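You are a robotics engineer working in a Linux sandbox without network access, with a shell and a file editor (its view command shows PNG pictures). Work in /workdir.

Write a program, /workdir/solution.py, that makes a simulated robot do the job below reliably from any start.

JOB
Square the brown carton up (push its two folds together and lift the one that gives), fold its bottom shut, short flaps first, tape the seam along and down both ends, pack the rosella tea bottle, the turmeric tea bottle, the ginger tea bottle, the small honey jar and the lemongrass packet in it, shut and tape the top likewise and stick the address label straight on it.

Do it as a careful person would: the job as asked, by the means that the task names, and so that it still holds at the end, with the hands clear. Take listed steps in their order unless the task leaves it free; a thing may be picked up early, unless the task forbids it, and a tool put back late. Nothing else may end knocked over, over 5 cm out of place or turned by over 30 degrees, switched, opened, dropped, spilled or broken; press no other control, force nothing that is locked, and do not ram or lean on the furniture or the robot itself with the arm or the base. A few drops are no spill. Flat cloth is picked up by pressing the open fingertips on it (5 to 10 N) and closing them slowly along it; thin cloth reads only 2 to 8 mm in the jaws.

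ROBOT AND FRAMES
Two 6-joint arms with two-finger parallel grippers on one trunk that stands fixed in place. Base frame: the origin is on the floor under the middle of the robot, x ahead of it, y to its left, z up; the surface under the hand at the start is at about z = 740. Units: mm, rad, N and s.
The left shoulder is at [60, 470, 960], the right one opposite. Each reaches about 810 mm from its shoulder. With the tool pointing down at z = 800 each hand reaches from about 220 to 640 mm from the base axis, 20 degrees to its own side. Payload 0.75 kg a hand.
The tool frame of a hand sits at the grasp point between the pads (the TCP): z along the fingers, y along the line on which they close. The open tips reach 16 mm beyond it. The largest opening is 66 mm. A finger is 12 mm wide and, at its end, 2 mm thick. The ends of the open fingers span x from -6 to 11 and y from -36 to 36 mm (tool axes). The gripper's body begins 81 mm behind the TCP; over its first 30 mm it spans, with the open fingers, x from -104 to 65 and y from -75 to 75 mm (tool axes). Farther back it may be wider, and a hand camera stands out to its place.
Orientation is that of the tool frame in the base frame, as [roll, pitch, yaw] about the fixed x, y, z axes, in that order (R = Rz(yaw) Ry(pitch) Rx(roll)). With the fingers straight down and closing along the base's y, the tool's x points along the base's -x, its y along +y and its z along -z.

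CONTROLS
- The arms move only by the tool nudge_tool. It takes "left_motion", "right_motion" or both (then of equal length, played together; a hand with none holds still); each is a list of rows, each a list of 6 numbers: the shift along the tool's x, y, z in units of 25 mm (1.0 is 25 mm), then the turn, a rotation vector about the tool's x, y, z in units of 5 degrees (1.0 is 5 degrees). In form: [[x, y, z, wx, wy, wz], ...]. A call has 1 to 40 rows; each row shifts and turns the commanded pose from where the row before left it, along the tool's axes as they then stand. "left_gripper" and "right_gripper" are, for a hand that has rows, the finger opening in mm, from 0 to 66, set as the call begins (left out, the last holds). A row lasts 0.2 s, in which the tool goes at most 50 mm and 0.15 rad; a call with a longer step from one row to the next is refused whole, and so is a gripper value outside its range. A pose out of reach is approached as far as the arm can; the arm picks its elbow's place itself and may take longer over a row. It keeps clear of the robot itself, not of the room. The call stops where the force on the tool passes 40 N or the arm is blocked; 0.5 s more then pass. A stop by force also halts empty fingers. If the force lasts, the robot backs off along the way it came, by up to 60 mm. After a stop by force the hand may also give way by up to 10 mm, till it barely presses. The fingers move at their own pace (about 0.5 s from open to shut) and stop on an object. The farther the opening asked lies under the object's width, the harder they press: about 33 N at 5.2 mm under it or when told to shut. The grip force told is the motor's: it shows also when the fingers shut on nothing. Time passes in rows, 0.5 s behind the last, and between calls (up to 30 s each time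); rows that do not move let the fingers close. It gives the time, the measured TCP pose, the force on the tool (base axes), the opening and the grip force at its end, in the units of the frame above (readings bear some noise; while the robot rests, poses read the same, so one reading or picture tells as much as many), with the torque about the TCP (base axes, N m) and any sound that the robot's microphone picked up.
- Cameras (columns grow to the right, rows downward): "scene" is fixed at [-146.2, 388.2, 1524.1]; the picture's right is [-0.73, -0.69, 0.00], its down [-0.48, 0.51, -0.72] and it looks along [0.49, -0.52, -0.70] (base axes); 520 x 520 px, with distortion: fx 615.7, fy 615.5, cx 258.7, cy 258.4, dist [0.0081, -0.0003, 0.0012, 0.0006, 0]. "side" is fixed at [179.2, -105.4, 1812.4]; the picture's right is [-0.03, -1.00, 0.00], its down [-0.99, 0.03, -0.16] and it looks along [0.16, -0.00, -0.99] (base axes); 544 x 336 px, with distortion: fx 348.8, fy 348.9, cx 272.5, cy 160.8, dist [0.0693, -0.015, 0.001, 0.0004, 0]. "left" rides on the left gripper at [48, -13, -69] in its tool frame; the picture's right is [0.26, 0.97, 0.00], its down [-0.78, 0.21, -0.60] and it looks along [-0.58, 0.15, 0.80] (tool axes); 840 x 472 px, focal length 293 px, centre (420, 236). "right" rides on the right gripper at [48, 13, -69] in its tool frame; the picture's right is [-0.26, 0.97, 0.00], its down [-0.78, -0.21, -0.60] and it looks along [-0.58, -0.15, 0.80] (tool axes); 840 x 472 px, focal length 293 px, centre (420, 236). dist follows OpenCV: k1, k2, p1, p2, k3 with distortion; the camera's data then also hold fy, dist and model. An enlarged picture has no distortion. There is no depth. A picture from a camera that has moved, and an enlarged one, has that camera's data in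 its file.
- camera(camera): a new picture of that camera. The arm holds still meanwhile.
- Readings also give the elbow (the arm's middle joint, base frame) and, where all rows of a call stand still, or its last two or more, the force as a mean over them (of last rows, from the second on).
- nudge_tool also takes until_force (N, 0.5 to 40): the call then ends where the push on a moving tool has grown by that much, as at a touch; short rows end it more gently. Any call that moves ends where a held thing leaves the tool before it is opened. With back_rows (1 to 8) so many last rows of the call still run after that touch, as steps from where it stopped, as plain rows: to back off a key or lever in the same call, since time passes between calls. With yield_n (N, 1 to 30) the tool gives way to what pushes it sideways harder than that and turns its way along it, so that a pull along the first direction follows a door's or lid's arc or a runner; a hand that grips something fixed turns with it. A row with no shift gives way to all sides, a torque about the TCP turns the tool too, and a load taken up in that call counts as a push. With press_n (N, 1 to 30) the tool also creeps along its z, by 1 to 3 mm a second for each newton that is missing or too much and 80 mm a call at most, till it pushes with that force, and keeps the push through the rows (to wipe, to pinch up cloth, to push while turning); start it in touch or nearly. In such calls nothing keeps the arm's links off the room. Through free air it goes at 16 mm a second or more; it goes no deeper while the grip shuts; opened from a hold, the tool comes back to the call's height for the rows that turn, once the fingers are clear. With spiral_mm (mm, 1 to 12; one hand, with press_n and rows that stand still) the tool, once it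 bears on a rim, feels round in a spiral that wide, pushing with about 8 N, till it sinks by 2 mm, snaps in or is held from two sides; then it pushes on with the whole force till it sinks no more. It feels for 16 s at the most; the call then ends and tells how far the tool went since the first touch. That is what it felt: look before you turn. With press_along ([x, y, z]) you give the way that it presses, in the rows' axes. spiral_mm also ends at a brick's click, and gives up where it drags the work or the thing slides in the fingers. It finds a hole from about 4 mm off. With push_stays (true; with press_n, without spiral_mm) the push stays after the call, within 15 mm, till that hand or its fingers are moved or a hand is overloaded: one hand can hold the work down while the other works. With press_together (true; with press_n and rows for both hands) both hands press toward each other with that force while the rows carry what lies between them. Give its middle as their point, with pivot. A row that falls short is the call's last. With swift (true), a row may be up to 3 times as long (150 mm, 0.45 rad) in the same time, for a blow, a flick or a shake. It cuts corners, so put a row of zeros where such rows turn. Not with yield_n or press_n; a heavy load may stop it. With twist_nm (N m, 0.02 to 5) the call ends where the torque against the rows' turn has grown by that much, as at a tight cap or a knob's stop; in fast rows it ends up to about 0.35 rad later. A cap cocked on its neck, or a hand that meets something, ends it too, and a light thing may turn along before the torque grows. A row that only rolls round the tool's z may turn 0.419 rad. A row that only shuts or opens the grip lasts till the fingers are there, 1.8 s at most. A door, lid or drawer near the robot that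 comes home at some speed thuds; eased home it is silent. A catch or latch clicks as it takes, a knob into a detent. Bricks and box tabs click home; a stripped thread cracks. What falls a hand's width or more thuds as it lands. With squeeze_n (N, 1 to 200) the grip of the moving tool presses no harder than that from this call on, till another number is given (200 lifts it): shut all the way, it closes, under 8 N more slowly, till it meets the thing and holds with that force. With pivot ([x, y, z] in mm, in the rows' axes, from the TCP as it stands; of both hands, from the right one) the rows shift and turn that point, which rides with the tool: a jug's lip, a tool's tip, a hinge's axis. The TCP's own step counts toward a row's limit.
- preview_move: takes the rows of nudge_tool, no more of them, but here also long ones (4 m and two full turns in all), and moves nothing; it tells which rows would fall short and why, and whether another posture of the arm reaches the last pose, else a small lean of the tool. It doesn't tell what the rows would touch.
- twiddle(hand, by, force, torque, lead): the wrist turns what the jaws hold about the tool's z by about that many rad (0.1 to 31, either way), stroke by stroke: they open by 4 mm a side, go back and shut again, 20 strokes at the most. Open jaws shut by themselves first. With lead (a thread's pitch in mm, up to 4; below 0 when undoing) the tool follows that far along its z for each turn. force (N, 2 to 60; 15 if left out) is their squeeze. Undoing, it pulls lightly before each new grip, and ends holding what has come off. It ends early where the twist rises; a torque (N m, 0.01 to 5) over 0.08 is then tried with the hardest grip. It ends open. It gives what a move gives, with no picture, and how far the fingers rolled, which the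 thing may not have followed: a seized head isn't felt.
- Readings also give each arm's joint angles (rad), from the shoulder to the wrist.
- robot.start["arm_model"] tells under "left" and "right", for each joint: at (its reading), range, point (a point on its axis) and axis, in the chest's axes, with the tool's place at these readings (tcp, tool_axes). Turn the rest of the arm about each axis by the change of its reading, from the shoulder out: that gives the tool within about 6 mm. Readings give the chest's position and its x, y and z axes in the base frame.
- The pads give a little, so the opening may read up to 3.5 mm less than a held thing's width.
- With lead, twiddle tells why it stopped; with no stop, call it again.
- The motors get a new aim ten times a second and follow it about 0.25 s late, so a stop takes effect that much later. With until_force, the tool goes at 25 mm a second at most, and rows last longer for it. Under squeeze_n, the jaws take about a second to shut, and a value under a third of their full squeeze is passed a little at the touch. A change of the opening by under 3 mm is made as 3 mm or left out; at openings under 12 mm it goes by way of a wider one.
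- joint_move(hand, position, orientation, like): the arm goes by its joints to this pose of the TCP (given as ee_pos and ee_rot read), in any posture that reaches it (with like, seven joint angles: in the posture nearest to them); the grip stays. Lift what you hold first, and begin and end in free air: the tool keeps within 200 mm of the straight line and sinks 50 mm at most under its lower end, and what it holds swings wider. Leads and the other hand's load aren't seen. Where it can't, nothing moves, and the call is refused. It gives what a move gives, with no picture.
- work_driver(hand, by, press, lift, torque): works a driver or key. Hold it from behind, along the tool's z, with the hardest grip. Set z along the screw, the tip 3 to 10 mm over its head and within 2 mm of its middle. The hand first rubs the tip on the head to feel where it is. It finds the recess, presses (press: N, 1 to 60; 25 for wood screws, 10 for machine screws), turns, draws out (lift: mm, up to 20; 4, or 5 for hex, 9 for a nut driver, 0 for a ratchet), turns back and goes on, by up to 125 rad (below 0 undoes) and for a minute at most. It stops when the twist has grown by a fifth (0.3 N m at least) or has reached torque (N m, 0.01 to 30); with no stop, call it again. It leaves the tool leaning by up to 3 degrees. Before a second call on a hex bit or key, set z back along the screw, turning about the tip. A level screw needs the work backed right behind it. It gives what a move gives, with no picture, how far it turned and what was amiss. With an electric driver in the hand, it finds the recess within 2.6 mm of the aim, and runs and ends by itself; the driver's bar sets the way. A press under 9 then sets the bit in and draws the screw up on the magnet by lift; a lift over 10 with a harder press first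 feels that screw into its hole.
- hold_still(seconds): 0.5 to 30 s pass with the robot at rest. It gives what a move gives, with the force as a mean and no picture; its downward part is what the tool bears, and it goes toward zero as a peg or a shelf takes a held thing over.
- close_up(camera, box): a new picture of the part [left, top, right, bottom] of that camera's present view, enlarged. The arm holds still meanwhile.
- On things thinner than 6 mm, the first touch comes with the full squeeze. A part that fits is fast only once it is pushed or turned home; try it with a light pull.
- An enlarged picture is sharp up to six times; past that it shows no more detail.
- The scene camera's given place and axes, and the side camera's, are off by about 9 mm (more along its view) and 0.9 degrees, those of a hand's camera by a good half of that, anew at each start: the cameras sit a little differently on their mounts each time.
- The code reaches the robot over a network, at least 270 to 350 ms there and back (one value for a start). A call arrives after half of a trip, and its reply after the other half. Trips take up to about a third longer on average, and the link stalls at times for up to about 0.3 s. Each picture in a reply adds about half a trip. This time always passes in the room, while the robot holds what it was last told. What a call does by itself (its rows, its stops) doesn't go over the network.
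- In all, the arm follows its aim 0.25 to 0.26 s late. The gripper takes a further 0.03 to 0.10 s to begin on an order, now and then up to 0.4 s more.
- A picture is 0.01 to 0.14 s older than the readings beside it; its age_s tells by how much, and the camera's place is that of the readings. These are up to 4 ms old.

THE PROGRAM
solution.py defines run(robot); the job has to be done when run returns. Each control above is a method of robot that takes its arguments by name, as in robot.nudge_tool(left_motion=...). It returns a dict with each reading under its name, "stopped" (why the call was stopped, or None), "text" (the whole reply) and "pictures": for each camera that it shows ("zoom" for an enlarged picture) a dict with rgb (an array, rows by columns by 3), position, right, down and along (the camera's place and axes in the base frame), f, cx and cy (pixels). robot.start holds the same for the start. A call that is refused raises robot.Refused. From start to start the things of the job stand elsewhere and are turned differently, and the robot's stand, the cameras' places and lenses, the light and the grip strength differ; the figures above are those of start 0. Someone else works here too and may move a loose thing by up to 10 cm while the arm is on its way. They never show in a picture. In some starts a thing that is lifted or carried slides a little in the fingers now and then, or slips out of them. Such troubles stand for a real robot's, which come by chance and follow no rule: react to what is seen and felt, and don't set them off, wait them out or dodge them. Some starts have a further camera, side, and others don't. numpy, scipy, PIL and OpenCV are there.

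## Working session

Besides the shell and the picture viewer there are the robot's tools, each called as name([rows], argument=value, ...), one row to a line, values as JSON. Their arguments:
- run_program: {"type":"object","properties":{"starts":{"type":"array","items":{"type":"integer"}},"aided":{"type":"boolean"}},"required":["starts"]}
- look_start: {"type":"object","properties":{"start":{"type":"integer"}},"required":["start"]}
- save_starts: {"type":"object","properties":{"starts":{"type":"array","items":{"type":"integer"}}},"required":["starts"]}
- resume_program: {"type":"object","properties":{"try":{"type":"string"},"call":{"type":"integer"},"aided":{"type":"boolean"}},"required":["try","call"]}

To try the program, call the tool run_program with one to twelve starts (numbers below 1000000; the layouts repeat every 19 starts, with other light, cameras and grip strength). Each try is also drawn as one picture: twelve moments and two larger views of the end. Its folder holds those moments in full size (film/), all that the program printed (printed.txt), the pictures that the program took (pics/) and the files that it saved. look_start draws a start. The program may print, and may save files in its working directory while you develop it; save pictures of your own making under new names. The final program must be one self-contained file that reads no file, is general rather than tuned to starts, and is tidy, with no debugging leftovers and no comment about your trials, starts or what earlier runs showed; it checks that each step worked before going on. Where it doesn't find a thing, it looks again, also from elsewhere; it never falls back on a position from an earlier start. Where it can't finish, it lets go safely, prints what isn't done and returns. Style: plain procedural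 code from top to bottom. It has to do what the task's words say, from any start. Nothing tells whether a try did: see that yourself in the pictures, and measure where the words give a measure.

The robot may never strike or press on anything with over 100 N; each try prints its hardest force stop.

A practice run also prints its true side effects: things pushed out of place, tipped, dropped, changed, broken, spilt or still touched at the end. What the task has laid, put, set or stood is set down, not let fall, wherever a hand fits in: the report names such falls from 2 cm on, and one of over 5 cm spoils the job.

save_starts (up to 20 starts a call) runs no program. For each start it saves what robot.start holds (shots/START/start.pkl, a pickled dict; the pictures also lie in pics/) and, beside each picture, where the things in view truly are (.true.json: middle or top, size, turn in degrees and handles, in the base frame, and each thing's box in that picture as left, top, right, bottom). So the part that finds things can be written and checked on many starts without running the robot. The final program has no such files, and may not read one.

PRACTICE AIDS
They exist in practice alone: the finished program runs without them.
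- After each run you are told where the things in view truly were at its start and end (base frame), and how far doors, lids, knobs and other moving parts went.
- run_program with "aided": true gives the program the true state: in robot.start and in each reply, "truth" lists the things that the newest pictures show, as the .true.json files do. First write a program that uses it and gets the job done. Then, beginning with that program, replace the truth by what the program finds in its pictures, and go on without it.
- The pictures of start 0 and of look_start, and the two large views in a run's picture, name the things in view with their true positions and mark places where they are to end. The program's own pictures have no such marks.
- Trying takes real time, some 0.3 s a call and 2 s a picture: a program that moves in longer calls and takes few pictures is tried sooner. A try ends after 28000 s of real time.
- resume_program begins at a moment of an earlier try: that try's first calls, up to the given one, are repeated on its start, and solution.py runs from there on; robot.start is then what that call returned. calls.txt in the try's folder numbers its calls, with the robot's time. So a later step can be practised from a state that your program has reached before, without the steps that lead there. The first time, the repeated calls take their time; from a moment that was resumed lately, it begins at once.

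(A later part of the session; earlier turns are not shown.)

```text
truly, parts that move: brown carton left bottom flap turns from 90 (shut) to 0 (open) degrees: 0 at the start, 0 to 165.6 on the way, 89.7 at the end; brown carton front bottom flap turns from 90 (shut) to 0 (open) degrees: 0 at the start, 0 to 90.5 on the way, 90 at the end; brown carton left wall turns from 90 (shut) to 0 (open) degrees: 2 at the start, 2 to 135 on the way, 88.4 at the end; brown carton back bottom flap turns from 90 (shut) to 0 (open) degrees: 0 at the start, -9.6 to 90.5 on the way, 90 at the end; brown carton back wall turns from 90 (shut) to 0 (open) degrees: 178 at the start, 45 to 178 on the way, 91.6 at the end; brown carton left top flap turns from 90 (shut) to 0 (open) degrees: 0 at the start, 0 to 138.2 on the way, 90 at the end; brown carton right bottom flap turns from 90 (shut) to 0 (open) degrees: -0 at the start, -0 to 164.1 on the way, 89.7 at the end; brown carton front top flap turns from 90 (shut) to 0 (open) degrees: 0 at the start, -69.4 to 90.3 on the way, 90.2 at the end
The carton is packed, taped and labelled.

start 4: the program ran to its end; ended at 224 s after 94 calls; force stops 0; side effects: none; picture: runs/079_start4/film.png
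truly, at the start (base frame, mm): brown carton middle [307.0, -240.0, 742.0], turned -79.0 degrees; rosella tea bottle middle [242.0, -38.0, 795.0], turned -93.0 degrees; brown carton inside top [249.0, -251.0, 818.0], turned -79.0 degrees; turmeric tea bottle middle [342.0, -54.0, 795.0], turned 116.0 degrees; ginger tea bottle middle [240.0, 22.0, 795.0], turned -80.0 degrees; small honey jar middle [380.0, 49.0, 772.0], turned 95.0 degrees; lemongrass packet middle [361.0, 185.0, 770.0], turned -157.0 degrees; address label middle [511.0, -7.0, 815.0], turned -122.0 degrees; brown carton back wall middle [335.0, -387.0, 751.0], turned to 178.0 degrees (shut 90.0, open 0.0); brown carton left wall middle [301.0, -205.0, 748.0], turned to 2.0 degrees (shut 90.0, open 0.0); brown carton back bottom flap middle [233.0, -406.0, 751.0], turned to 0.0 degrees (shut 90.0, open 0.0); brown carton back top flap middle [437.0, -368.0, 751.0], turned to 0.0 degrees (shut 90.0, open 0.0); label feeder middle [533.0, -21.0, 777.0], turned -122.0 degrees; brown carton front bottom flap middle [205.0, -259.0, 742.0], turned to 0.0 degrees (shut 90.0, open 0.0); brown carton left bottom flap middle [203.0, -224.0, 748.0], turned to 0.0 degrees (shut 90.0, open 0.0); brown carton front top flap middle [409.0, -221.0, 742.0], turned to 0.0 degrees (shut 90.0, open 0.0)
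truly, at the end (base frame, mm): brown carton middle [307.0, -240.0, 742.0], turned -79.0 degrees; rosella tea bottle middle [242.0, -38.0, 795.0], turned -93.0 degrees; brown carton inside top [249.0, -251.0, 818.0], turned -79.0 degrees; turmeric tea bottle middle [342.0, -54.0, 795.0], turned 116.0 degrees; ginger tea bottle middle [240.0, 22.0, 795.0], turned -80.0 degrees; small honey jar middle [380.0, 49.0, 772.0], turned 95.0 degrees; lemongrass packet middle [361.0, 185.0, 770.0], turned -157.0 degrees; address label middle [511.0, -7.0, 815.0], turned -122.0 degrees; brown carton back wall middle [335.0, -387.0, 751.0], turned to 178.0 degrees (shut 90.0, open 0.0); brown carton back top flap middle [437.0, -368.0, 751.0], turned to 0.0 degrees (shut 90.0, open 0.0); brown carton back bottom flap middle [233.0, -406.0, 751.0], turned to 0.0 degrees (shut 90.0, open 0.0); blue tape gun middle [410.0, -642.0, 769.0], turned 23.0 degrees; brown carton front top flap middle [409.0, -221.0, 742.0], turned to 0.0 degrees (shut 90.0, open 0.0); brown carton left wall middle [301.0, -205.0, 748.0], turned to 2.0 degrees (shut 90.0, open 0.0); brown carton front bottom flap middle [205.0, -259.0, 742.0], turned to 0.0 degrees (shut 90.0, open 0.0); brown carton left top flap middle [399.0, -187.0, 748.0], turned to 0.0 degrees (shut 90.0, open 0.0)
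truly, parts that move: brown carton back wall turns from 90 (shut) to 0 (open) degrees: 178 at the start, 178 to 178 on the way, 178 at the end; brown carton left wall turns from 90 (shut) to 0 (open) degrees: 2 at the start, 2 to 2 on the way, 2 at the end; brown carton back bottom flap turns from 90 (shut) to 0 (open) degrees: 0 at the start, 0 to 0 on the way, 0 at the end; brown carton back top flap turns from 90 (shut) to 0 (open) degrees: 0 at the start, 0 to 0 on the way, 0 at the end; brown carton front bottom flap turns from 90 (shut) to 0 (open) degrees: 0 at the start, 0 to 0 on the way, 0 at the end; brown carton left bottom flap turns from 90 (shut) to 0 (open) degrees: 0 at the start, 0 to 0 on the way, 0 at the end; brown carton front top flap turns from 90 (shut) to 0 (open) degrees: 0 at the start, 0 to 0 on the way, 0 at the end; brown carton left top flap turns from 90 (shut) to 0 (open) degrees: 0 at the start, 0 to 0 on the way, 0 at the end

start 5: the program ran to its end; ended at 419 s after 215 calls; force stops 7, the hardest at 43 N; side effects: none; picture: runs/079_start5/film.png
truly, at the start (base frame, mm): brown carton middle [303.0, -240.0, 742.0], turned -93.0 degrees; rosella tea bottle middle [306.0, 74.0, 795.0], turned 113.0 degrees; brown carton inside top [244.0, -237.0, 818.0], turned -93.0 degrees; turmeric tea bottle middle [214.0, 20.0, 795.0], turned 29.0 degrees; ginger tea bottle middle [246.0, 174.0, 795.0], turned 57.0 degrees; small honey jar middle [311.0, -2.0, 772.0], turned 112.0 degrees; lemongrass packet middle [370.0, 187.0, 770.0], turned 152.0 degrees; address label middle [446.0, -7.0, 815.0], turned -108.0 degrees; brown carton left wall middle [305.0, -205.0, 748.0], turned to 2.0 degrees (shut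 90.0, open 0.0); brown carton left top flap middle [405.0, -210.0, 748.0], turned to 0.0 degrees (shut 90.0, open 0.0); brown carton back wall middle [296.0, -390.0, 751.0], turned to 178.0 degrees (shut 90.0, open 0.0); brown carton front top flap middle [407.0, -245.0, 742.0], turned to 0.0 degrees (shut 90.0, open 0.0); label feeder middle [470.0, -15.0, 777.0], turned -108.0 degrees; brown carton left bottom flap middle [205.0, -200.0, 748.0], turned to 0.0 degrees (shut 90.0, open 0.0); brown carton back top flap middle [400.0, -395.0, 751.0], turned to 0.0 degrees (shut 90.0, open 0.0); brown carton front bottom flap middle [199.0, -235.0, 742.0], turned to 0.0 degrees (shut 90.0, open 0.0)
truly, at the end (base frame, mm): brown carton middle [314.0, -235.0, 742.0], turned -91.0 degrees; rosella tea bottle middle [306.0, 74.0, 795.0], turned 113.0 degrees; brown carton inside top [254.0, -234.0, 818.0], turned -91.0 degrees; turmeric tea bottle middle [214.0, 20.0, 795.0], turned 29.0 degrees; ginger tea bottle middle [246.0, 174.0, 795.0], turned 57.0 degrees; small honey jar middle [474.0, 132.0, 772.0], turned 111.0 degrees; lemongrass packet middle [370.0, 187.0, 770.0], turned 152.0 degrees; address label middle [446.0, -7.0, 815.0], turned -108.0 degrees; brown carton back top flap middle [415.0, -387.0, 751.0], turned to 0.0 degrees (shut 90.0, open 0.0); brown carton back wall middle [311.0, -385.0, 751.0], turned to 178.0 degrees (shut 90.0, open 0.0); brown carton right top flap middle [411.0, -422.0, 744.0], turned to -0.0 degrees (shut 90.0, open 0.0); brown carton right wall middle [311.0, -420.0, 744.0], turned to 2.0 degrees (shut 90.0, open 0.0); blue tape gun middle [409.0, -617.0, 769.0], turned -3.0 degrees; brown carton back bottom flap middle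 [208.0, -384.0, 751.0], turned to 0.0 degrees (shut 90.0, open 0.0); brown carton right bottom flap middle [211.0, -419.0, 744.0], turned to -0.0 degrees (shut 90.0, open 0.0); brown carton front top flap middle [418.0, -237.0, 742.0], turned to 0.0 degrees (shut 90.0, open 0.0)
truly, parts that move: brown carton left wall turns from 90 (shut) to 0 (open) degrees: 2 at the start, 2 to 2 on the way, 2 at the end; brown carton left top flap turns from 90 (shut) to 0 (open) degrees: 0 at the start, 0 to 0 on the way, 0 at the end; brown carton back wall turns from 90 (shut) to 0 (open) degrees: 178 at the start, 178 to 178 on the way, 178 at the end; brown carton front top flap turns from 90 (shut) to 0 (open) degrees: 0 at the start, 0 to 0 on the way, 0 at the end; brown carton left bottom flap turns from 90 (shut) to 0 (open) degrees: 0 at the start, 0 to 0 on the way, 0 at the end; brown carton back top flap turns from 90 (shut) to 0 (open) degrees: 0 at the start, 0 to 0 on the way, 0 at the end; brown carton front bottom flap turns from 90 (shut) to 0 (open) degrees: 0 at the start, 0 to 0.1 on the way, 0.1 at the end; brown carton right wall turns from 90 (shut) to 0 (open) degrees: 2 at the start, 2 to 2 on the way, 2 at the end

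start 7: the program ran to its end; ended at 625 s after 308 calls; force stops 0; side effects: none; picture: runs/079_start7/film.png
truly, at the start (base frame, mm): brown carton middle [435.0, -127.0, 742.0], turned -52.0 degrees; rosella tea bottle middle [343.0, 58.0, 795.0], turned -72.0 degrees; brown carton inside top [388.0, -163.0, 818.0], turned -52.0 degrees; turmeric tea bottle middle [323.0, 186.0, 795.0], turned -159.0 degrees; ginger tea bottle middle [353.0, 306.0, 795.0], turned 105.0 degrees; small honey jar middle [450.0, 105.0, 772.0], turned -12.0 degrees; lemongrass packet middle [451.0, 286.0, 770.0], turned -63.0 degrees; address label middle [611.0, 149.0, 815.0], turned -107.0 degrees; brown carton left bottom flap middle [335.0, -160.0, 748.0], turned to 0.0 degrees (shut 90.0, open 0.0); brown carton left wall middle [414.0, -99.0, 748.0], turned to 2.0 degrees (shut 90.0, open 0.0); brown carton front bottom flap middle [353.0, -190.0, 742.0], turned to 0.0 degrees (shut 90.0, open 0.0); brown carton left top flap middle [493.0, -37.0, 748.0], turned to 0.0 degrees (shut 90.0, open 0.0); brown carton front top flap middle [517.0, -63.0, 742.0], turned to 0.0 degrees (shut 90.0, open 0.0); brown carton back bottom flap middle [446.0, -309.0, 751.0], turned to 0.0 degrees (shut 90.0, open 0.0); brown carton back wall middle [528.0, -245.0, 751.0], turned to 178.0 degrees (shut 90.0, open 0.0); label feeder middle [636.0, 141.0, 777.0], turned -107.0 degrees
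truly, at the end (base frame, mm): brown carton middle [340.0, -243.0, 881.0], turned -6.0 degrees; rosella tea bottle middle [494.0, 189.0, 795.0], turned -70.0 degrees; brown carton inside top [348.0, -166.0, 941.0], turned -6.0 degrees; turmeric tea bottle middle [323.0, 186.0, 795.0], turned -159.0 degrees; ginger tea bottle middle [353.0, 306.0, 795.0], turned 105.0 degrees; small honey jar middle [450.0, 105.0, 772.0], turned -12.0 degrees; lemongrass packet middle [451.0, 286.0, 770.0], turned -63.0 degrees; address label middle [611.0, 149.0, 815.0], turned -107.0 degrees; brown carton right bottom flap middle [469.0, -181.0, 980.0], turned to 13.6 degrees (shut 90.0, open 0.0); brown carton back bottom flap middle [393.0, -98.0, 985.0], turned to -1.5 degrees (shut 90.0, open 0.0); brown carton front bottom flap middle [339.0, -244.0, 985.0], turned to -1.5 degrees (shut 90.0, open 0.0); brown carton right wall middle [477.0, -184.0, 881.0], turned to 75.7 degrees (shut 90.0, open 0.0); brown carton back wall middle [393.0, -99.0, 881.0], turned to 104.3 degrees (shut 90.0, open 0.0); brown carton left bottom flap middle [259.0, -159.0, 981.0], turned to 6.4 degrees (shut 90.0, open 0.0); brown carton left wall middle [255.0, -158.0, 881.0], turned to 75.7 degrees (shut 90.0, open 0.0); brown carton right top flap middle [477.0, -184.0, 782.0], turned to -0.0 degrees (shut 90.0, open 0.0)
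truly, parts that move: brown carton left bottom flap turns from 90 (shut) to 0 (open) degrees: 0 at the start, 0 to 19.2 on the way, 6.4 at the end; brown carton left wall turns from 90 (shut) to 0 (open) degrees: 2 at the start, 2 to 135 on the way, 75.7 at the end; brown carton front bottom flap turns from 90 (shut) to 0 (open) degrees: 0 at the start, -2.6 to 0.7 on the way, -1.5 at the end; brown carton left top flap turns from 90 (shut) to 0 (open) degrees: 0 at the start, 0 to 0 on the way, 0 at the end; brown carton front top flap turns from 90 (shut) to 0 (open) degrees: 0 at the start, 0 to 1.3 on the way, 1.3 at the end; brown carton back bottom flap turns from 90 (shut) to 0 (open) degrees: 0 at the start, -12.2 to 2 on the way, -1.5 at the end; brown carton back wall turns from 90 (shut) to 0 (open) degrees: 178 at the start, 45 to 178 on the way, 104.3 at the end; brown carton back top flap turns from 90 (shut) to 0 (open) degrees: 0 at the start, 0 to 0.1 on the way, 0.1 at the end

start 8: the program ran to its end; ended at 2142 s after 1137 calls; force stops 0; side effects: none; picture: runs/079_start8/film.png
truly, at the start (base frame, mm): brown carton middle [390.0, -200.0, 742.0], turned -82.0 degrees; rosella tea bottle middle [256.0, 172.0, 795.0], turned -148.0 degrees; brown carton inside top [331.0, -208.0, 818.0], turned -82.0 degrees; turmeric tea bottle middle [232.0, 18.0, 795.0], turned -83.0 degrees; ginger tea bottle middle [348.0, 131.0, 795.0], turned -97.0 degrees; small honey jar middle [332.0, 15.0, 772.0], turned 35.0 degrees; lemongrass packet middle [525.0, 151.0, 770.0], turned -73.0 degrees; address label middle [458.0, 25.0, 815.0], turned -98.0 degrees; label feeder middle [484.0, 21.0, 777.0], turned -98.0 degrees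; brown carton left wall middle [385.0, -165.0, 748.0], turned to 2.0 degrees (shut 90.0, open 0.0); brown carton left bottom flap middle [286.0, -179.0, 748.0], turned to 0.0 degrees (shut 90.0, open 0.0); brown carton front bottom flap middle [287.0, -214.0, 742.0], turned to 0.0 degrees (shut 90.0, open 0.0); brown carton left top flap middle [484.0, -151.0, 748.0], turned to 0.0 degrees (shut 90.0, open 0.0); brown carton front top flap middle [493.0, -185.0, 742.0], turned to 0.0 degrees (shut 90.0, open 0.0); brown carton back wall middle [411.0, -348.0, 751.0], turned to 178.0 degrees (shut 90.0, open 0.0); brown carton back bottom flap middle [308.0, -363.0, 751.0], turned to 0.0 degrees (shut 90.0, open 0.0)
truly, at the end (base frame, mm): brown carton middle [314.0, -223.0, 807.0], turned 151.0 degrees; rosella tea bottle middle [355.0, -160.0, 799.0], turned -160.0 degrees; brown carton inside top [351.0, -156.0, 748.0], turned 151.0 degrees; turmeric tea bottle middle [315.0, -197.0, 799.0], turned 0.0 degrees; ginger tea bottle middle [374.0, -113.0, 799.0], turned -84.0 degrees; small honey jar middle [411.0, -158.0, 779.0], turned -60.0 degrees; lemongrass packet middle [321.0, -108.0, 777.0], turned -118.0 degrees; address label middle [328.0, -184.0, 876.0], turned -118.0 degrees; brown carton front top flap middle [332.0, -190.0, 873.0], turned to 90.2 degrees (shut 90.0, open 0.0); brown carton left top flap middle [414.0, -191.0, 869.0], turned to 89.9 degrees (shut 90.0, open 0.0); blue tape gun middle [459.0, -571.0, 769.0], turned 24.0 degrees; brown carton left wall middle [448.0, -209.0, 807.0], turned to 88.9 degrees (shut 90.0, open 0.0); brown carton back top flap middle [367.0, -121.0, 873.0], turned to 90.2 degrees (shut 90.0, open 0.0);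 brown carton right top flap middle [285.0, -119.0, 869.0], turned to 89.9 degrees (shut 90.0, open 0.0); brown carton left bottom flap middle [414.0, -191.0, 745.0], turned to 89.7 degrees (shut 90.0, open 0.0); brown carton front bottom flap middle [332.0, -190.0, 742.0], turned to 90.0 degrees (shut 90.0, open 0.0)
truly, parts that move: brown carton left wall turns from 90 (shut) to 0 (open) degrees: 2 at the start, 2 to 135 on the way, 88.9 at the end; brown carton left bottom flap turns from 90 (shut) to 0 (open) degrees: 0 at the start, 0 to 145.2 on the way, 89.7 at the end; brown carton front bottom flap turns from 90 (shut) to 0 (open) degrees: 0 at the start, -1.8 to 90.4 on the way, 90 at the end; brown carton left top flap turns from 90 (shut) to 0 (open) degrees: 0 at the start, 0 to 138.1 on the way, 89.9 at the end; brown carton front top flap turns from 90 (shut) to 0 (open) degrees: 0 at the start, -68.9 to 90.3 on the way, 90.2 at the end; brown carton back wall turns from 90 (shut) to 0 (open) degrees: 178 at the start, 45 to 178 on the way, 91.1 at the end; brown carton back bottom flap turns from 90 (shut) to 0 (open) degrees: 0 at the start, -8.7 to 90.5 on the way, 90 at the end; brown carton right wall turns from 90 (shut) to 0 (open) degrees: 2 at the start, 2 to 135 on the way, 88.9 at the end
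The carton is packed, taped and labelled.

start 12: the program ran to its end; ended at 1785 s after 1017 calls; force stops 0; side effects: none; picture: runs/079_start12/film.png
truly, at the start (base frame, mm): brown carton middle [363.0, -114.0, 742.0], turned -78.0 degrees; rosella tea bottle middle [412.0, 148.0, 795.0], turned -67.0 degrees; brown carton inside top [305.0, -127.0, 818.0], turned -78.0 degrees; turmeric tea bottle middle [575.0, 13.0, 795.0], turned 101.0 degrees; ginger tea bottle middle [276.0, 135.0, 795.0], turned -28.0 degrees; small honey jar middle [363.0, 49.0, 772.0], turned -85.0 degrees; lemongrass packet middle [314.0, 230.0, 770.0], turned 60.0 degrees; address label middle [562.0, 145.0, 815.0], turned -99.0 degrees; brown carton left bottom flap middle [258.0, -100.0, 748.0], turned to 0.0 degrees (shut 90.0, open 0.0); brown carton front bottom flap middle [262.0, -136.0, 742.0], turned to 0.0 degrees (shut 90.0, open 0.0); brown carton left wall middle [356.0, -80.0, 748.0], turned to 2.0 degrees (shut 90.0, open 0.0); brown carton back bottom flap middle [292.0, -282.0, 751.0], turned to 0.0 degrees (shut 90.0, open 0.0); brown carton back wall middle [394.0, -261.0, 751.0], turned to 178.0 degrees (shut 90.0, open 0.0); brown carton left top flap middle [454.0, -59.0, 748.0], turned to 0.0 degrees (shut 90.0, open 0.0); brown carton right bottom flap middle [303.0, -316.0, 744.0], turned to -0.0 degrees (shut 90.0, open 0.0); brown carton front top flap middle [465.0, -93.0, 742.0], turned to 0.0 degrees (shut 90.0, open 0.0)
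truly, at the end (base frame, mm): brown carton middle [326.0, -236.0, 807.0], turned 159.0 degrees; rosella tea bottle middle [412.0, 148.0, 795.0], turned -67.0 degrees; brown carton inside top [354.0, -165.0, 748.0], turned 159.0 degrees; turmeric tea bottle middle [575.0, 13.0, 795.0], turned 101.0 degrees; ginger tea bottle middle [587.0, 414.0, 795.0], turned -32.0 degrees; small honey jar middle [410.0, -157.0, 780.0], turned -51.0 degrees; lemongrass packet middle [316.0, 129.0, 770.0], turned -118.0 degrees; address label middle [562.0, 145.0, 815.0], turned -99.0 degrees; brown carton left top flap middle [455.0, -204.0, 907.0], turned to 0.6 degrees (shut 90.0, open 0.0); brown carton front top flap middle [318.0, -257.0, 904.0], turned to -34.7 degrees (shut 90.0, open 0.0); brown carton back top flap middle [384.0, -69.0, 903.0], turned to -37.6 degrees (shut 90.0, open 0.0); brown carton left wall middle [455.0, -204.0, 807.0], turned to 87.4 degrees (shut 90.0, open 0.0); brown carton right top flap middle [247.0, -123.0, 907.0], turned to -0.0 degrees (shut 90.0, open 0.0); brown carton back wall middle [376.0, -91.0, 807.0], turned to 92.6 degrees (shut 90.0, open 0.0); brown carton left bottom flap middle [419.0, -192.0, 746.0], turned to 90.0 degrees (shut 90.0, open 0.0); brown carton right wall middle [247.0, -123.0, 807.0], turned to 87.4 degrees (shut 90.0, open 0.0)
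truly, parts that move: brown carton left bottom flap turns from 90 (shut) to 0 (open) degrees: 0 at the start, 0 to 147.4 on the way, 90 at the end; brown carton front bottom flap turns from 90 (shut) to 0 (open) degrees: 0 at the start, -2.4 to 90.4 on the way, 90.2 at the end; brown carton left wall turns from 90 (shut) to 0 (open) degrees: 2 at the start, 2 to 135 on the way, 87.4 at the end; brown carton back bottom flap turns from 90 (shut) to 0 (open) degrees: 0 at the start, -7.4 to 90.5 on the way, 90.4 at the end; brown carton back wall turns from 90 (shut) to 0 (open) degrees: 178 at the start, 45 to 178 on the way, 92.6 at the end; brown carton left top flap turns from 90 (shut) to 0 (open) degrees: 0 at the start, 0 to 0.6 on the way, 0.6 at the end; brown carton right bottom flap turns from 90 (shut) to 0 (open) degrees: -0 at the start, -0 to 168.3 on the way, 93.7 at the end; brown carton front top flap turns from 90 (shut) to 0 (open) degrees: 0 at the start, -71.3 to 1.3 on the way, -34.7 at the end

start 13: the program ran to its end; ended at 427 s after 218 calls; force stops 0; side effects: none; picture: runs/079_start13/film.png
truly, at the start (base frame, mm): brown carton middle [526.0, -246.0, 742.0], turned -121.0 degrees; rosella tea bottle middle [434.0, 206.0, 795.0], turned -180.0 degrees; brown carton inside top [475.0, -215.0, 818.0], turned -121.0 degrees; turmeric tea bottle middle [452.0, 20.0, 795.0], turned -173.0 degrees; ginger tea bottle middle [348.0, 103.0, 795.0], turned 110.0 degrees; small honey jar middle [415.0, -47.0, 772.0], turned 83.0 degrees; lemongrass packet middle [330.0, 238.0, 770.0], turned -62.0 degrees; address label middle [558.0, 80.0, 815.0], turned -66.0 degrees; label feeder middle [581.0, 91.0, 777.0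], turned -66.0 degrees; brown carton front bottom flap middle [437.0, -192.0, 742.0], turned to 0.0 degrees (shut 90.0, open 0.0); brown carton left bottom flap middle [458.0, -164.0, 748.0], turned to 0.0 degrees (shut 90.0, open 0.0); brown carton back bottom flap middle [359.0, -320.0, 751.0], turned to 0.0 degrees (shut 90.0, open 0.0); brown carton right bottom flap middle [344.0, -352.0, 744.0], turned to -0.0 degrees (shut 90.0, open 0.0); brown carton left wall middle [544.0, -216.0, 748.0], turned to 2.0 degrees (shut 90.0, open 0.0); brown carton back wall middle [448.0, -374.0, 751.0], turned to 178.0 degrees (shut 90.0, open 0.0); brown carton right wall middle [429.0, -404.0, 744.0], turned to 2.0 degrees (shut 90.0, open 0.0)
truly, at the end (base frame, mm): brown carton middle [391.0, -183.0, 742.0], turned -98.0 degrees; rosella tea bottle middle [434.0, 206.0, 795.0], turned -180.0 degrees; brown carton inside top [332.0, -175.0, 818.0], turned -98.0 degrees; turmeric tea bottle middle [432.0, 105.0, 795.0], turned -174.0 degrees; ginger tea bottle middle [348.0, 103.0, 795.0], turned 110.0 degrees; small honey jar middle [539.0, 223.0, 772.0], turned 83.0 degrees; lemongrass packet middle [330.0, 238.0, 770.0], turned -62.0 degrees; address label middle [558.0, 80.0, 815.0], turned -66.0 degrees; brown carton right wall middle [365.0, -366.0, 744.0], turned to 2.0 degrees (shut 90.0, open 0.0); brown carton back wall middle [370.0, -331.0, 751.0], turned to 178.0 degrees (shut 90.0, open 0.0); brown carton right top flap middle [464.0, -380.0, 744.0], turned to -0.0 degrees (shut 90.0, open 0.0); brown carton right bottom flap middle [266.0, -352.0, 744.0], turned to -0.0 degrees (shut 90.0, open 0.0); brown carton back top flap middle [472.0, -346.0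, 751.0], turned to 0.0 degrees (shut 90.0, open 0.0); brown carton back bottom flap middle [267.0, -317.0, 751.0], turned to 0.0 degrees (shut 90.0, open 0.0); blue tape gun middle [545.0, -634.0, 769.0], turned 17.0 degrees; brown carton front top flap middle [494.0, -198.0, 742.0], turned to 0.0 degrees (shut 90.0, open 0.0)
truly, parts that move: brown carton front bottom flap turns from 90 (shut) to 0 (open) degrees: 0 at the start, 0 to 0.1 on the way, 0.1 at the end; brown carton left bottom flap turns from 90 (shut) to 0 (open) degrees: 0 at the start, 0 to 0 on the way, 0 at the end; brown carton back bottom flap turns from 90 (shut) to 0 (open) degrees: 0 at the start, 0 to 0 on the way, 0 at the end; brown carton right bottom flap turns from 90 (shut) to 0 (open) degrees: -0 at the start, -0 to -0 on the way, -0 at the end; brown carton left wall turns from 90 (shut) to 0 (open) degrees: 2 at the start, 2 to 2 on the way, 2 at the end; brown carton back wall turns from 90 (shut) to 0 (open) degrees: 178 at the start, 178 to 178 on the way, 178 at the end; brown carton right wall turns from 90 (shut) to 0 (open) degrees: 2 at the start, 2 to 2 on the way, 2 at the end; brown carton back top flap turns from 90 (shut) to 0 (open) degrees: 0 at the start, 0 to 0 on the way, 0 at the end

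start 14: the program ran to its end; ended at 2037 s after 1060 calls; force stops 0; side effects: none; picture: runs/079_start14/film.png
truly, at the start (base frame, mm): brown carton middle [363.0, -75.0, 742.0], turned -90.0 degrees; rosella tea bottle middle [421.0, 278.0, 795.0], turned 113.0 degrees; brown carton inside top [303.0, -75.0, 818.0], turned -90.0 degrees; turmeric tea bottle middle [247.0, 180.0, 795.0], turned -92.0 degrees; ginger tea bottle middle [251.0, 255.0, 795.0], turned -106.0 degrees; small honey jar middle [316.0, 140.0, 772.0], turned 88.0 degrees; lemongrass packet middle [334.0, 259.0, 770.0], turned 87.0 degrees; address label middle [478.0, 175.0, 815.0], turned -90.0 degrees; brown carton left wall middle [363.0, -40.0, 748.0], turned to 2.0 degrees (shut 90.0, open 0.0); brown carton left bottom flap middle [263.0, -40.0, 748.0], turned to 0.0 degrees (shut 90.0, open 0.0); brown carton front bottom flap middle [259.0, -75.0, 742.0], turned to 0.0 degrees (shut 90.0, open 0.0); brown carton left top flap middle [463.0, -40.0, 748.0], turned to 0.0 degrees (shut 90.0, open 0.0); brown carton front top flap middle [467.0, -75.0, 742.0], turned to 0.0 degrees (shut 90.0, open 0.0); brown carton back wall middle [363.0, -225.0, 751.0], turned to 178.0 degrees (shut 90.0, open 0.0); brown carton back bottom flap middle [259.0, -225.0, 751.0], turned to 0.0 degrees (shut 90.0, open 0.0); brown carton back top flap middle [467.0, -225.0, 751.0], turned to 0.0 degrees (shut 90.0, open 0.0)
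truly, at the end (base frame, mm): brown carton middle [322.0, -231.0, 807.0], turned 156.0 degrees; rosella tea bottle middle [361.0, -165.0, 799.0], turned 74.0 degrees; brown carton inside top [353.0, -161.0, 748.0], turned 156.0 degrees; turmeric tea bottle middle [381.0, -118.0, 799.0], turned -76.0 degrees; ginger tea bottle middle [325.0, -199.0, 799.0], turned 90.0 degrees; small honey jar middle [420.0, -152.0, 779.0], turned 46.0 degrees; lemongrass packet middle [320.0, -119.0, 777.0], turned 63.0 degrees; address label middle [337.0, -190.0, 875.0], turned -115.0 degrees; blue tape gun middle [366.0, -474.0, 769.0], turned 9.0 degrees; brown carton front top flap middle [337.0, -196.0, 873.0], turned to 90.2 degrees (shut 90.0, open 0.0); brown carton left top flap middle [419.0, -190.0, 869.0], turned to 89.9 degrees (shut 90.0, open 0.0); label feeder middle [504.0, 175.0, 777.0], turned -90.0 degrees; brown carton left wall middle [455.0, -205.0, 807.0], turned to 89.3 degrees (shut 90.0, open 0.0); brown carton back top flap middle [367.0, -125.0, 873.0], turned to 90.2 degrees (shut 90.0, open 0.0); brown carton right top flap middle [285.0, -131.0, 869.0], turned to 89.9 degrees (shut 90.0, open 0.0); brown carton front bottom flap middle [337.0, -196.0, 742.0], turned to 90.0 degrees (shut 90.0, open 0.0)
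truly, parts that move: brown carton left wall turns from 90 (shut) to 0 (open) degrees: 2 at the start, 2 to 135 on the way, 89.3 at the end; brown carton left bottom flap turns from 90 (shut) to 0 (open) degrees: 0 at the start, 0 to 153.6 on the way, 89.7 at the end; brown carton front bottom flap turns from 90 (shut) to 0 (open) degrees: 0 at the start, -1.7 to 90.4 on the way, 90 at the end; brown carton left top flap turns from 90 (shut) to 0 (open) degrees: 0 at the start, -0.7 to 138.3 on the way, 89.9 at the end; brown carton front top flap turns from 90 (shut) to 0 (open) degrees: 0 at the start, -70 to 90.3 on the way, 90.2 at the end; brown carton back wall turns from 90 (shut) to 0 (open) degrees: 178 at the start, 45 to 178 on the way, 90.7 at the end; brown carton back bottom flap turns from 90 (shut) to 0 (open) degrees: 0 at the start, -11.3 to 90.4 on the way, 90 at the end; brown carton back top flap turns from 90 (shut) to 0 (open) degrees: 0 at the start, -77.5 to 90.3 on the way, 90.2 at the end
The carton is packed, taped and labelled.

start 16: the program ran to its end; ended at 2025 s after 1080 calls; force stops 0; side effects: none; picture: runs/079_start16/film.png
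truly, at the start (base frame, mm): brown carton middle [379.0, -233.0, 742.0], turned -87.0 degrees; rosella tea bottle middle [364.0, 205.0, 795.0], turned -175.0 degrees; brown carton inside top [319.0, -237.0, 818.0], turned -87.0 degrees; turmeric tea bottle middle [313.0, 37.0, 795.0], turned -179.0 degrees; ginger tea bottle middle [467.0, 120.0, 795.0], turned 148.0 degrees; small honey jar middle [272.0, 233.0, 772.0], turned 99.0 degrees; lemongrass packet middle [268.0, 146.0, 770.0], turned 6.0 degrees; address label middle [525.0, -35.0, 815.0], turned -81.0 degrees; brown carton left wall middle [377.0, -198.0, 748.0], turned to 2.0 degrees (shut 90.0, open 0.0); brown carton left bottom flap middle [277.0, -204.0, 748.0], turned to 0.0 degrees (shut 90.0, open 0.0); brown carton front bottom flap middle [275.0, -239.0, 742.0], turned to 0.0 degrees (shut 90.0, open 0.0); brown carton left top flap middle [477.0, -193.0, 748.0], turned to 0.0 degrees (shut 90.0, open 0.0); brown carton front top flap middle [483.0, -228.0, 742.0], turned to 0.0 degrees (shut 90.0, open 0.0); brown carton back wall middle [387.0, -383.0, 751.0], turned to 178.0 degrees (shut 90.0, open 0.0); brown carton back bottom flap middle [284.0, -389.0, 751.0], turned to 0.0 degrees (shut 90.0, open 0.0); brown carton right wall middle [389.0, -418.0, 744.0], turned to 2.0 degrees (shut 90.0, open 0.0)
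truly, at the end (base frame, mm): brown carton middle [323.0, -223.0, 807.0], turned 153.0 degrees; rosella tea bottle middle [322.0, -193.0, 799.0], turned 14.0 degrees; brown carton inside top [358.0, -155.0, 748.0], turned 153.0 degrees; turmeric tea bottle middle [357.0, -158.0, 799.0], turned 145.0 degrees; ginger tea bottle middle [379.0, -110.0, 799.0], turned 151.0 degrees; small honey jar middle [414.0, -148.0, 779.0], turned 34.0 degrees; lemongrass packet middle [325.0, -111.0, 777.0], turned 62.0 degrees; address label middle [348.0, -188.0, 875.0], turned -116.0 degrees; brown carton front top flap middle [340.0, -189.0, 873.0], turned to 90.2 degrees (shut 90.0, open 0.0); brown carton left top flap middle [422.0, -188.0, 869.0], turned to 89.9 degrees (shut 90.0, open 0.0); blue tape gun middle [450.0, -592.0, 769.0], turned 34.0 degrees; brown carton left wall middle [456.0, -205.0, 807.0], turned to 88.8 degrees (shut 90.0, open 0.0); brown carton back top flap middle [373.0, -119.0, 873.0], turned to 90.2 degrees (shut 90.0, open 0.0); brown carton right top flap middle [291.0, -120.0, 869.0], turned to 89.9 degrees (shut 90.0, open 0.0); brown carton front bottom flap middle [340.0, -189.0, 742.0], turned to 90.0 degrees (shut 90.0, open 0.0); brown carton left bottom flap middle [422.0, -188.0, 745.0], turned to 89.7 degrees (shut 90.0, open 0.0)
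truly, parts that move: brown carton left wall turns from 90 (shut) to 0 (open) degrees: 2 at the start, 2 to 135 on the way, 88.8 at the end; brown carton left bottom flap turns from 90 (shut) to 0 (open) degrees: 0 at the start, 0 to 160.1 on the way, 89.7 at the end; brown carton front bottom flap turns from 90 (shut) to 0 (open) degrees: 0 at the start, -1.5 to 90.5 on the way, 90 at the end; brown carton left top flap turns from 90 (shut) to 0 (open) degrees: 0 at the start, 0 to 138.2 on the way, 89.9 at the end; brown carton front top flap turns from 90 (shut) to 0 (open) degrees: 0 at the start, -68.6 to 90.3 on the way, 90.2 at the end; brown carton back wall turns from 90 (shut) to 0 (open) degrees: 178 at the start, 45 to 178 on the way, 91.2 at the end; brown carton back bottom flap turns from 90 (shut) to 0 (open) degrees: 0 at the start, -9.4 to 90.6 on the way, 90 at the end; brown carton right wall turns from 90 (shut) to 0 (open) degrees: 2 at the start, 2 to 135 on the way, 88.8 at the end
The carton is packed, taped and labelled.

start 17: the program ran to its end; ended at 1448 s after 721 calls; force stops 2, the hardest at 40 N; side effects: none; picture: runs/079_start17/film.png
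truly, at the start (base frame, mm): brown carton middle [336.0, -263.0, 742.0], turned -84.0 degrees; rosella tea bottle middle [276.0, -86.0, 795.0], turned -95.0 degrees; brown carton inside top [276.0, -270.0, 818.0], turned -84.0 degrees; turmeric tea bottle middle [338.0, -82.0, 795.0], turned -69.0 degrees; ginger tea bottle middle [443.0, 211.0, 795.0], turned 154.0 degrees; small honey jar middle [336.0, 137.0, 772.0], turned 136.0 degrees; lemongrass packet middle [389.0, 43.0, 770.0], turned -93.0 degrees; address label middle [509.0, 12.0, 815.0], turned -78.0 degrees; brown carton back top flap middle [455.0, -401.0, 751.0], turned to 0.0 degrees (shut 90.0, open 0.0); label feeder middle [534.0, 17.0, 777.0], turned -78.0 degrees; brown carton back wall middle [352.0, -412.0, 751.0], turned to 178.0 degrees (shut 90.0, open 0.0); blue tape gun middle [468.0, -600.0, 769.0], turned 31.0 degrees; brown carton front top flap middle [439.0, -252.0, 742.0], turned to 0.0 degrees (shut 90.0, open 0.0); brown carton back bottom flap middle [249.0, -424.0, 751.0], turned to 0.0 degrees (shut 90.0, open 0.0); brown carton left top flap middle [431.0, -217.0, 748.0], turned to 0.0 degrees (shut 90.0, open 0.0); brown carton left wall middle [332.0, -228.0, 748.0], turned to 2.0 degrees (shut 90.0, open 0.0)
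truly, at the end (base frame, mm): brown carton middle [329.0, -238.0, 881.0], turned -27.0 degrees; rosella tea bottle middle [530.0, 166.0, 795.0], turned -95.0 degrees; brown carton inside top [363.0, -170.0, 941.0], turned -27.0 degrees; turmeric tea bottle middle [275.0, 76.0, 795.0], turned -68.0 degrees; ginger tea bottle middle [443.0, 211.0, 795.0], turned 154.0 degrees; small honey jar middle [336.0, 137.0, 772.0], turned 136.0 degrees; lemongrass packet middle [330.0, 255.0, 770.0], turned -94.0 degrees; address label middle [509.0, 12.0, 815.0], turned -78.0 degrees; brown carton right bottom flap middle [433.0, -203.0, 943.0], turned to 90.6 degrees (shut 90.0, open 0.0); brown carton right wall middle [466.0, -221.0, 881.0], turned to 87.4 degrees (shut 90.0, open 0.0); brown carton back bottom flap middle [386.0, -138.0, 947.0], turned to 90.3 degrees (shut 90.0, open 0.0); brown carton front bottom flap middle [346.0, -204.0, 947.0], turned to 90.4 degrees (shut 90.0, open 0.0); brown carton back wall middle [404.0, -104.0, 881.0], turned to 92.6 degrees (shut 90.0, open 0.0); brown carton left bottom flap middle [300.0, -139.0, 941.0], turned to 92.9 degrees (shut 90.0, open 0.0); brown carton right top flap middle [466.0, -222.0, 782.0], turned to 0.0 degrees (shut 90.0, open 0.0); brown carton left wall middle [266.0, -121.0, 881.0], turned to 87.4 degrees (shut 90.0, open 0.0)
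truly, parts that move: brown carton back top flap turns from 90 (shut) to 0 (open) degrees: 0 at the start, 0 to 1.4 on the way, 0.7 at the end; brown carton back wall turns from 90 (shut) to 0 (open) degrees: 178 at the start, 45 to 178 on the way, 92.6 at the end; brown carton front top flap turns from 90 (shut) to 0 (open) degrees: 0 at the start, 0 to 1.2 on the way, 1.2 at the end; brown carton back bottom flap turns from 90 (shut) to 0 (open) degrees: 0 at the start, -10.1 to 90.3 on the way, 90.3 at the end; brown carton left top flap turns from 90 (shut) to 0 (open) degrees: 0 at the start, 0 to 0 on the way, -0 at the end; brown carton left wall turns from 90 (shut) to 0 (open) degrees: 2 at the start, 2 to 135 on the way, 87.4 at the end; brown carton left bottom flap turns from 90 (shut) to 0 (open) degrees: 0 at the start, 0 to 162.1 on the way, 92.9 at the end; brown carton front bottom flap turns from 90 (shut) to 0 (open) degrees: 0 at the start, -3.4 to 90.4 on the way, 90.4 at the end
```

```bash
cd /workdir/dev
for s in 1 4 5 7 12 13 17; do echo "## $s"; grep -E "TROUBLE|FAILED" ../runs/079_start$s/log.txt | sed 's/ (the readings.*//' | cut -c1-170 | uniq -c; done; for s in 0 2 8 14 16; do echo "## $s"; grep -E "TROUBLE|FAILED|SLID|taped|label seen|GOODS OFF" ../runs/079_start$s/log.txt | cut -c1-120 | tr '\n' ';'; echo; done
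```

```text
## 1
      1 TROUBLE a move was stopped (stopped in row 3 (right hand): the held thing left the tool; the commanded pose is now the measured one)
      1 TROUBLE the left hand cannot reach [ 283. -206. 1038.]
      1 FAILED the carton is not seen in the shape that it should have None
## 4
      1 FAILED the flat carton cannot be seen None
## 5
      1 TROUBLE the jar is not where it was
      2 TROUBLE a move was stopped (stopped in row 4 (right hand): the force on the tool passed its limit at 43 N
      2 TROUBLE a move was stopped (stopped in row 4 (right hand): the force on the tool passed its limit at 41 N
      1 TROUBLE a move was stopped (stopped in row 5 (right hand): the force on the tool passed its limit at 41 N
      1 TROUBLE a move was stopped (stopped in row 5 (right hand): the force on the tool passed its limit at 40 N
      1 TROUBLE a move was stopped (stopped in row 4 (right hand): the force on the tool passed its limit at 40 N
      1 FAILED the carton does not open None
## 7
      1 TROUBLE a flap does not give
      1 TROUBLE the left hand cannot reach [ 213. -195. 1038.]
      1 TROUBLE the left hand cannot reach [ 213. -196. 1038.]
      1 TROUBLE the left hand cannot reach [ 213. -200. 1038.]
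      1 FAILED the flaps do not stay folded None
## 12
      1 TROUBLE a move was stopped (stopped in row 3 (right hand): the held thing left the tool; the commanded pose is now the measured one)
     20 TROUBLE the packet is not where it was
      1 FAILED the goods cannot all be packed None
## 13
      1 FAILED the carton does not open None
## 17
      2 TROUBLE a move was stopped (stopped in row 4 (right hand): the force on the tool passed its limit at 40 N
      1 TROUBLE a move was stopped (stopped in row 3 (right hand): the held thing left the tool; the commanded pose is now the measured one)
      2 TROUBLE the left hand cannot reach [ 402. -124.  992.]
      1 TROUBLE the left hand cannot reach [ 403. -125.  992.]
      1 TROUBLE the left hand cannot reach [ 402. -124.  992.]
      1 TROUBLE the left hand cannot reach [ 402. -123.  992.]
      1 FAILED the tape does not hold None
## 0
   GOODS OFF small [339. 105. 772.] tilt 0 off 4;   GOODS OFF turmeric [248.  77. 795.] tilt 0 off 3 small [339. 105. 772.] tilt 0 off 4;taped [1.0, 1.0, 1.0];taped [0.05, 0.0, 0.0];TROUBLE the jar is not where it was;TROUBLE the jar is not where it was;TROUBLE the jar is not where it was;TROUBLE the jar is not where it was;TROUBLE the jar is not where it was;   GOODS OFF lemongrass [352.  94. 770.] tilt 0 off 3;   GOODS OFF rosella [289.  46. 795.] tilt 0 off 4;TROUBLE a move was stopped (stopped in row 3 (right hand): the held thing left the tool; the commanded pose is now the m;taped [1.0, 1.0, 1.0];label seen 0.73 [1.  1.5] 0;label seen 0.79 [-0.5  3. ] 0;
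## 2
   GOODS OFF small [430. 224. 772.] tilt 0 off 5;taped [1.0, 1.0, 1.0];taped [0.29, 0.0, 0.0];held bottle 3 [-4.7  0.9 -0.2] 0.63 SLID;taped [1.0, 1.0, 1.0];label seen 0.79 [5.5 3. ] 5;label seen 0.78 [1.  1.5] 0;
## 8
TROUBLE a move was stopped (stopped in row 3 (right hand): the held thing left the tool; the commanded pose is now the m;taped [1.0, 1.0, 1.0];taped [0.19, 0.0, 0.0];   GOODS OFF turmeric [260. 384. 795.] tilt 0 off 3;TROUBLE the jar is not where it was;   GOODS OFF turmeric [260. 384. 795.] tilt 0 off 3 small [485. 238. 772.] tilt 0 off 3;   GOODS OFF turmeric [260. 384. 795.] tilt 0 off 3;   GOODS OFF turmeric [260. 384. 795.] tilt 0 off 3 small [291.  81. 772.] tilt 0 off 4;   GOODS OFF turmeric [260. 384. 795.] tilt 0 off 3;   GOODS OFF turmeric [260. 384. 795.] tilt 0 off 3;   GOODS OFF turmeric [260. 384. 795.] tilt 0 off 3;   GOODS OFF turmeric [260. 384. 795.] tilt 0 off 3;   GOODS OFF turmeric [260. 384. 795.] tilt 0 off 3;   GOODS OFF turmeric [260. 384. 795.] tilt 0 off 3;   GOODS OFF turmeric [260. 384. 795.] tilt 0 off 3;   GOODS OFF turmeric [260. 384. 795.] tilt 0 off 3;   GOODS OFF rosella [259.  50. 796.] tilt 0 off 3 turmeric [260. 384. 795.] tilt 0 off 3;   GOODS OFF turmeric [260. 384. 795.] tilt 0 off 3;TROUBLE a move was stopped (stopped in row 3 (right hand): the held thing left the tool; the commanded pose is now the m;taped [1.0, 1.0, 1.0];label seen 0.78 [-3.5  3. ] 0;label seen 0.8 [-8.  0.] 1;
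## 14
TROUBLE a move was stopped (stopped in row 3 (right hand): the held thing left the tool; the commanded pose is now the m;TROUBLE a move was stopped (stopped in row 2 (right hand): the held thing left the tool; the commanded pose is now the m;taped [1.0, 1.0, 1.0];taped [0.05, 0.0, 0.0];TROUBLE the jar is not where it was;   GOODS OFF ginger [591. 412. 795.] tilt 0 off 3;   GOODS OFF lemongrass [337.  97. 770.] tilt 0 off 3;   GOODS OFF turmeric [320.  77. 795.] tilt 0 off 3;taped [1.0, 1.0, 1.0];label seen 0.79 [-0.5  0. ] 0;label seen 0.82 [-2.  -1.5] 0;
## 16
TROUBLE a move was stopped (stopped in row 3 (right hand): the held thing left the tool; the commanded pose is now the m;TROUBLE a move was stopped (stopped in row 3 (right hand): the held thing left the tool; the commanded pose is now the m;taped [1.0, 1.0, 1.0];taped [0.14, 0.0, 0.0];   GOODS OFF ginger [305.  93. 795.] tilt 0 off 20;   GOODS OFF turmeric [307.  78. 795.] tilt 0 off 21;   GOODS OFF turmeric [279.  52. 795.] tilt 0 off 17;   GOODS OFF rosella [318.  74. 795.] tilt 0 off 6;taped [1.0, 1.0, 1.0];label seen 0.79 [7.  4.5] 4;label seen 0.82 [8.5 0. ] 0;
```

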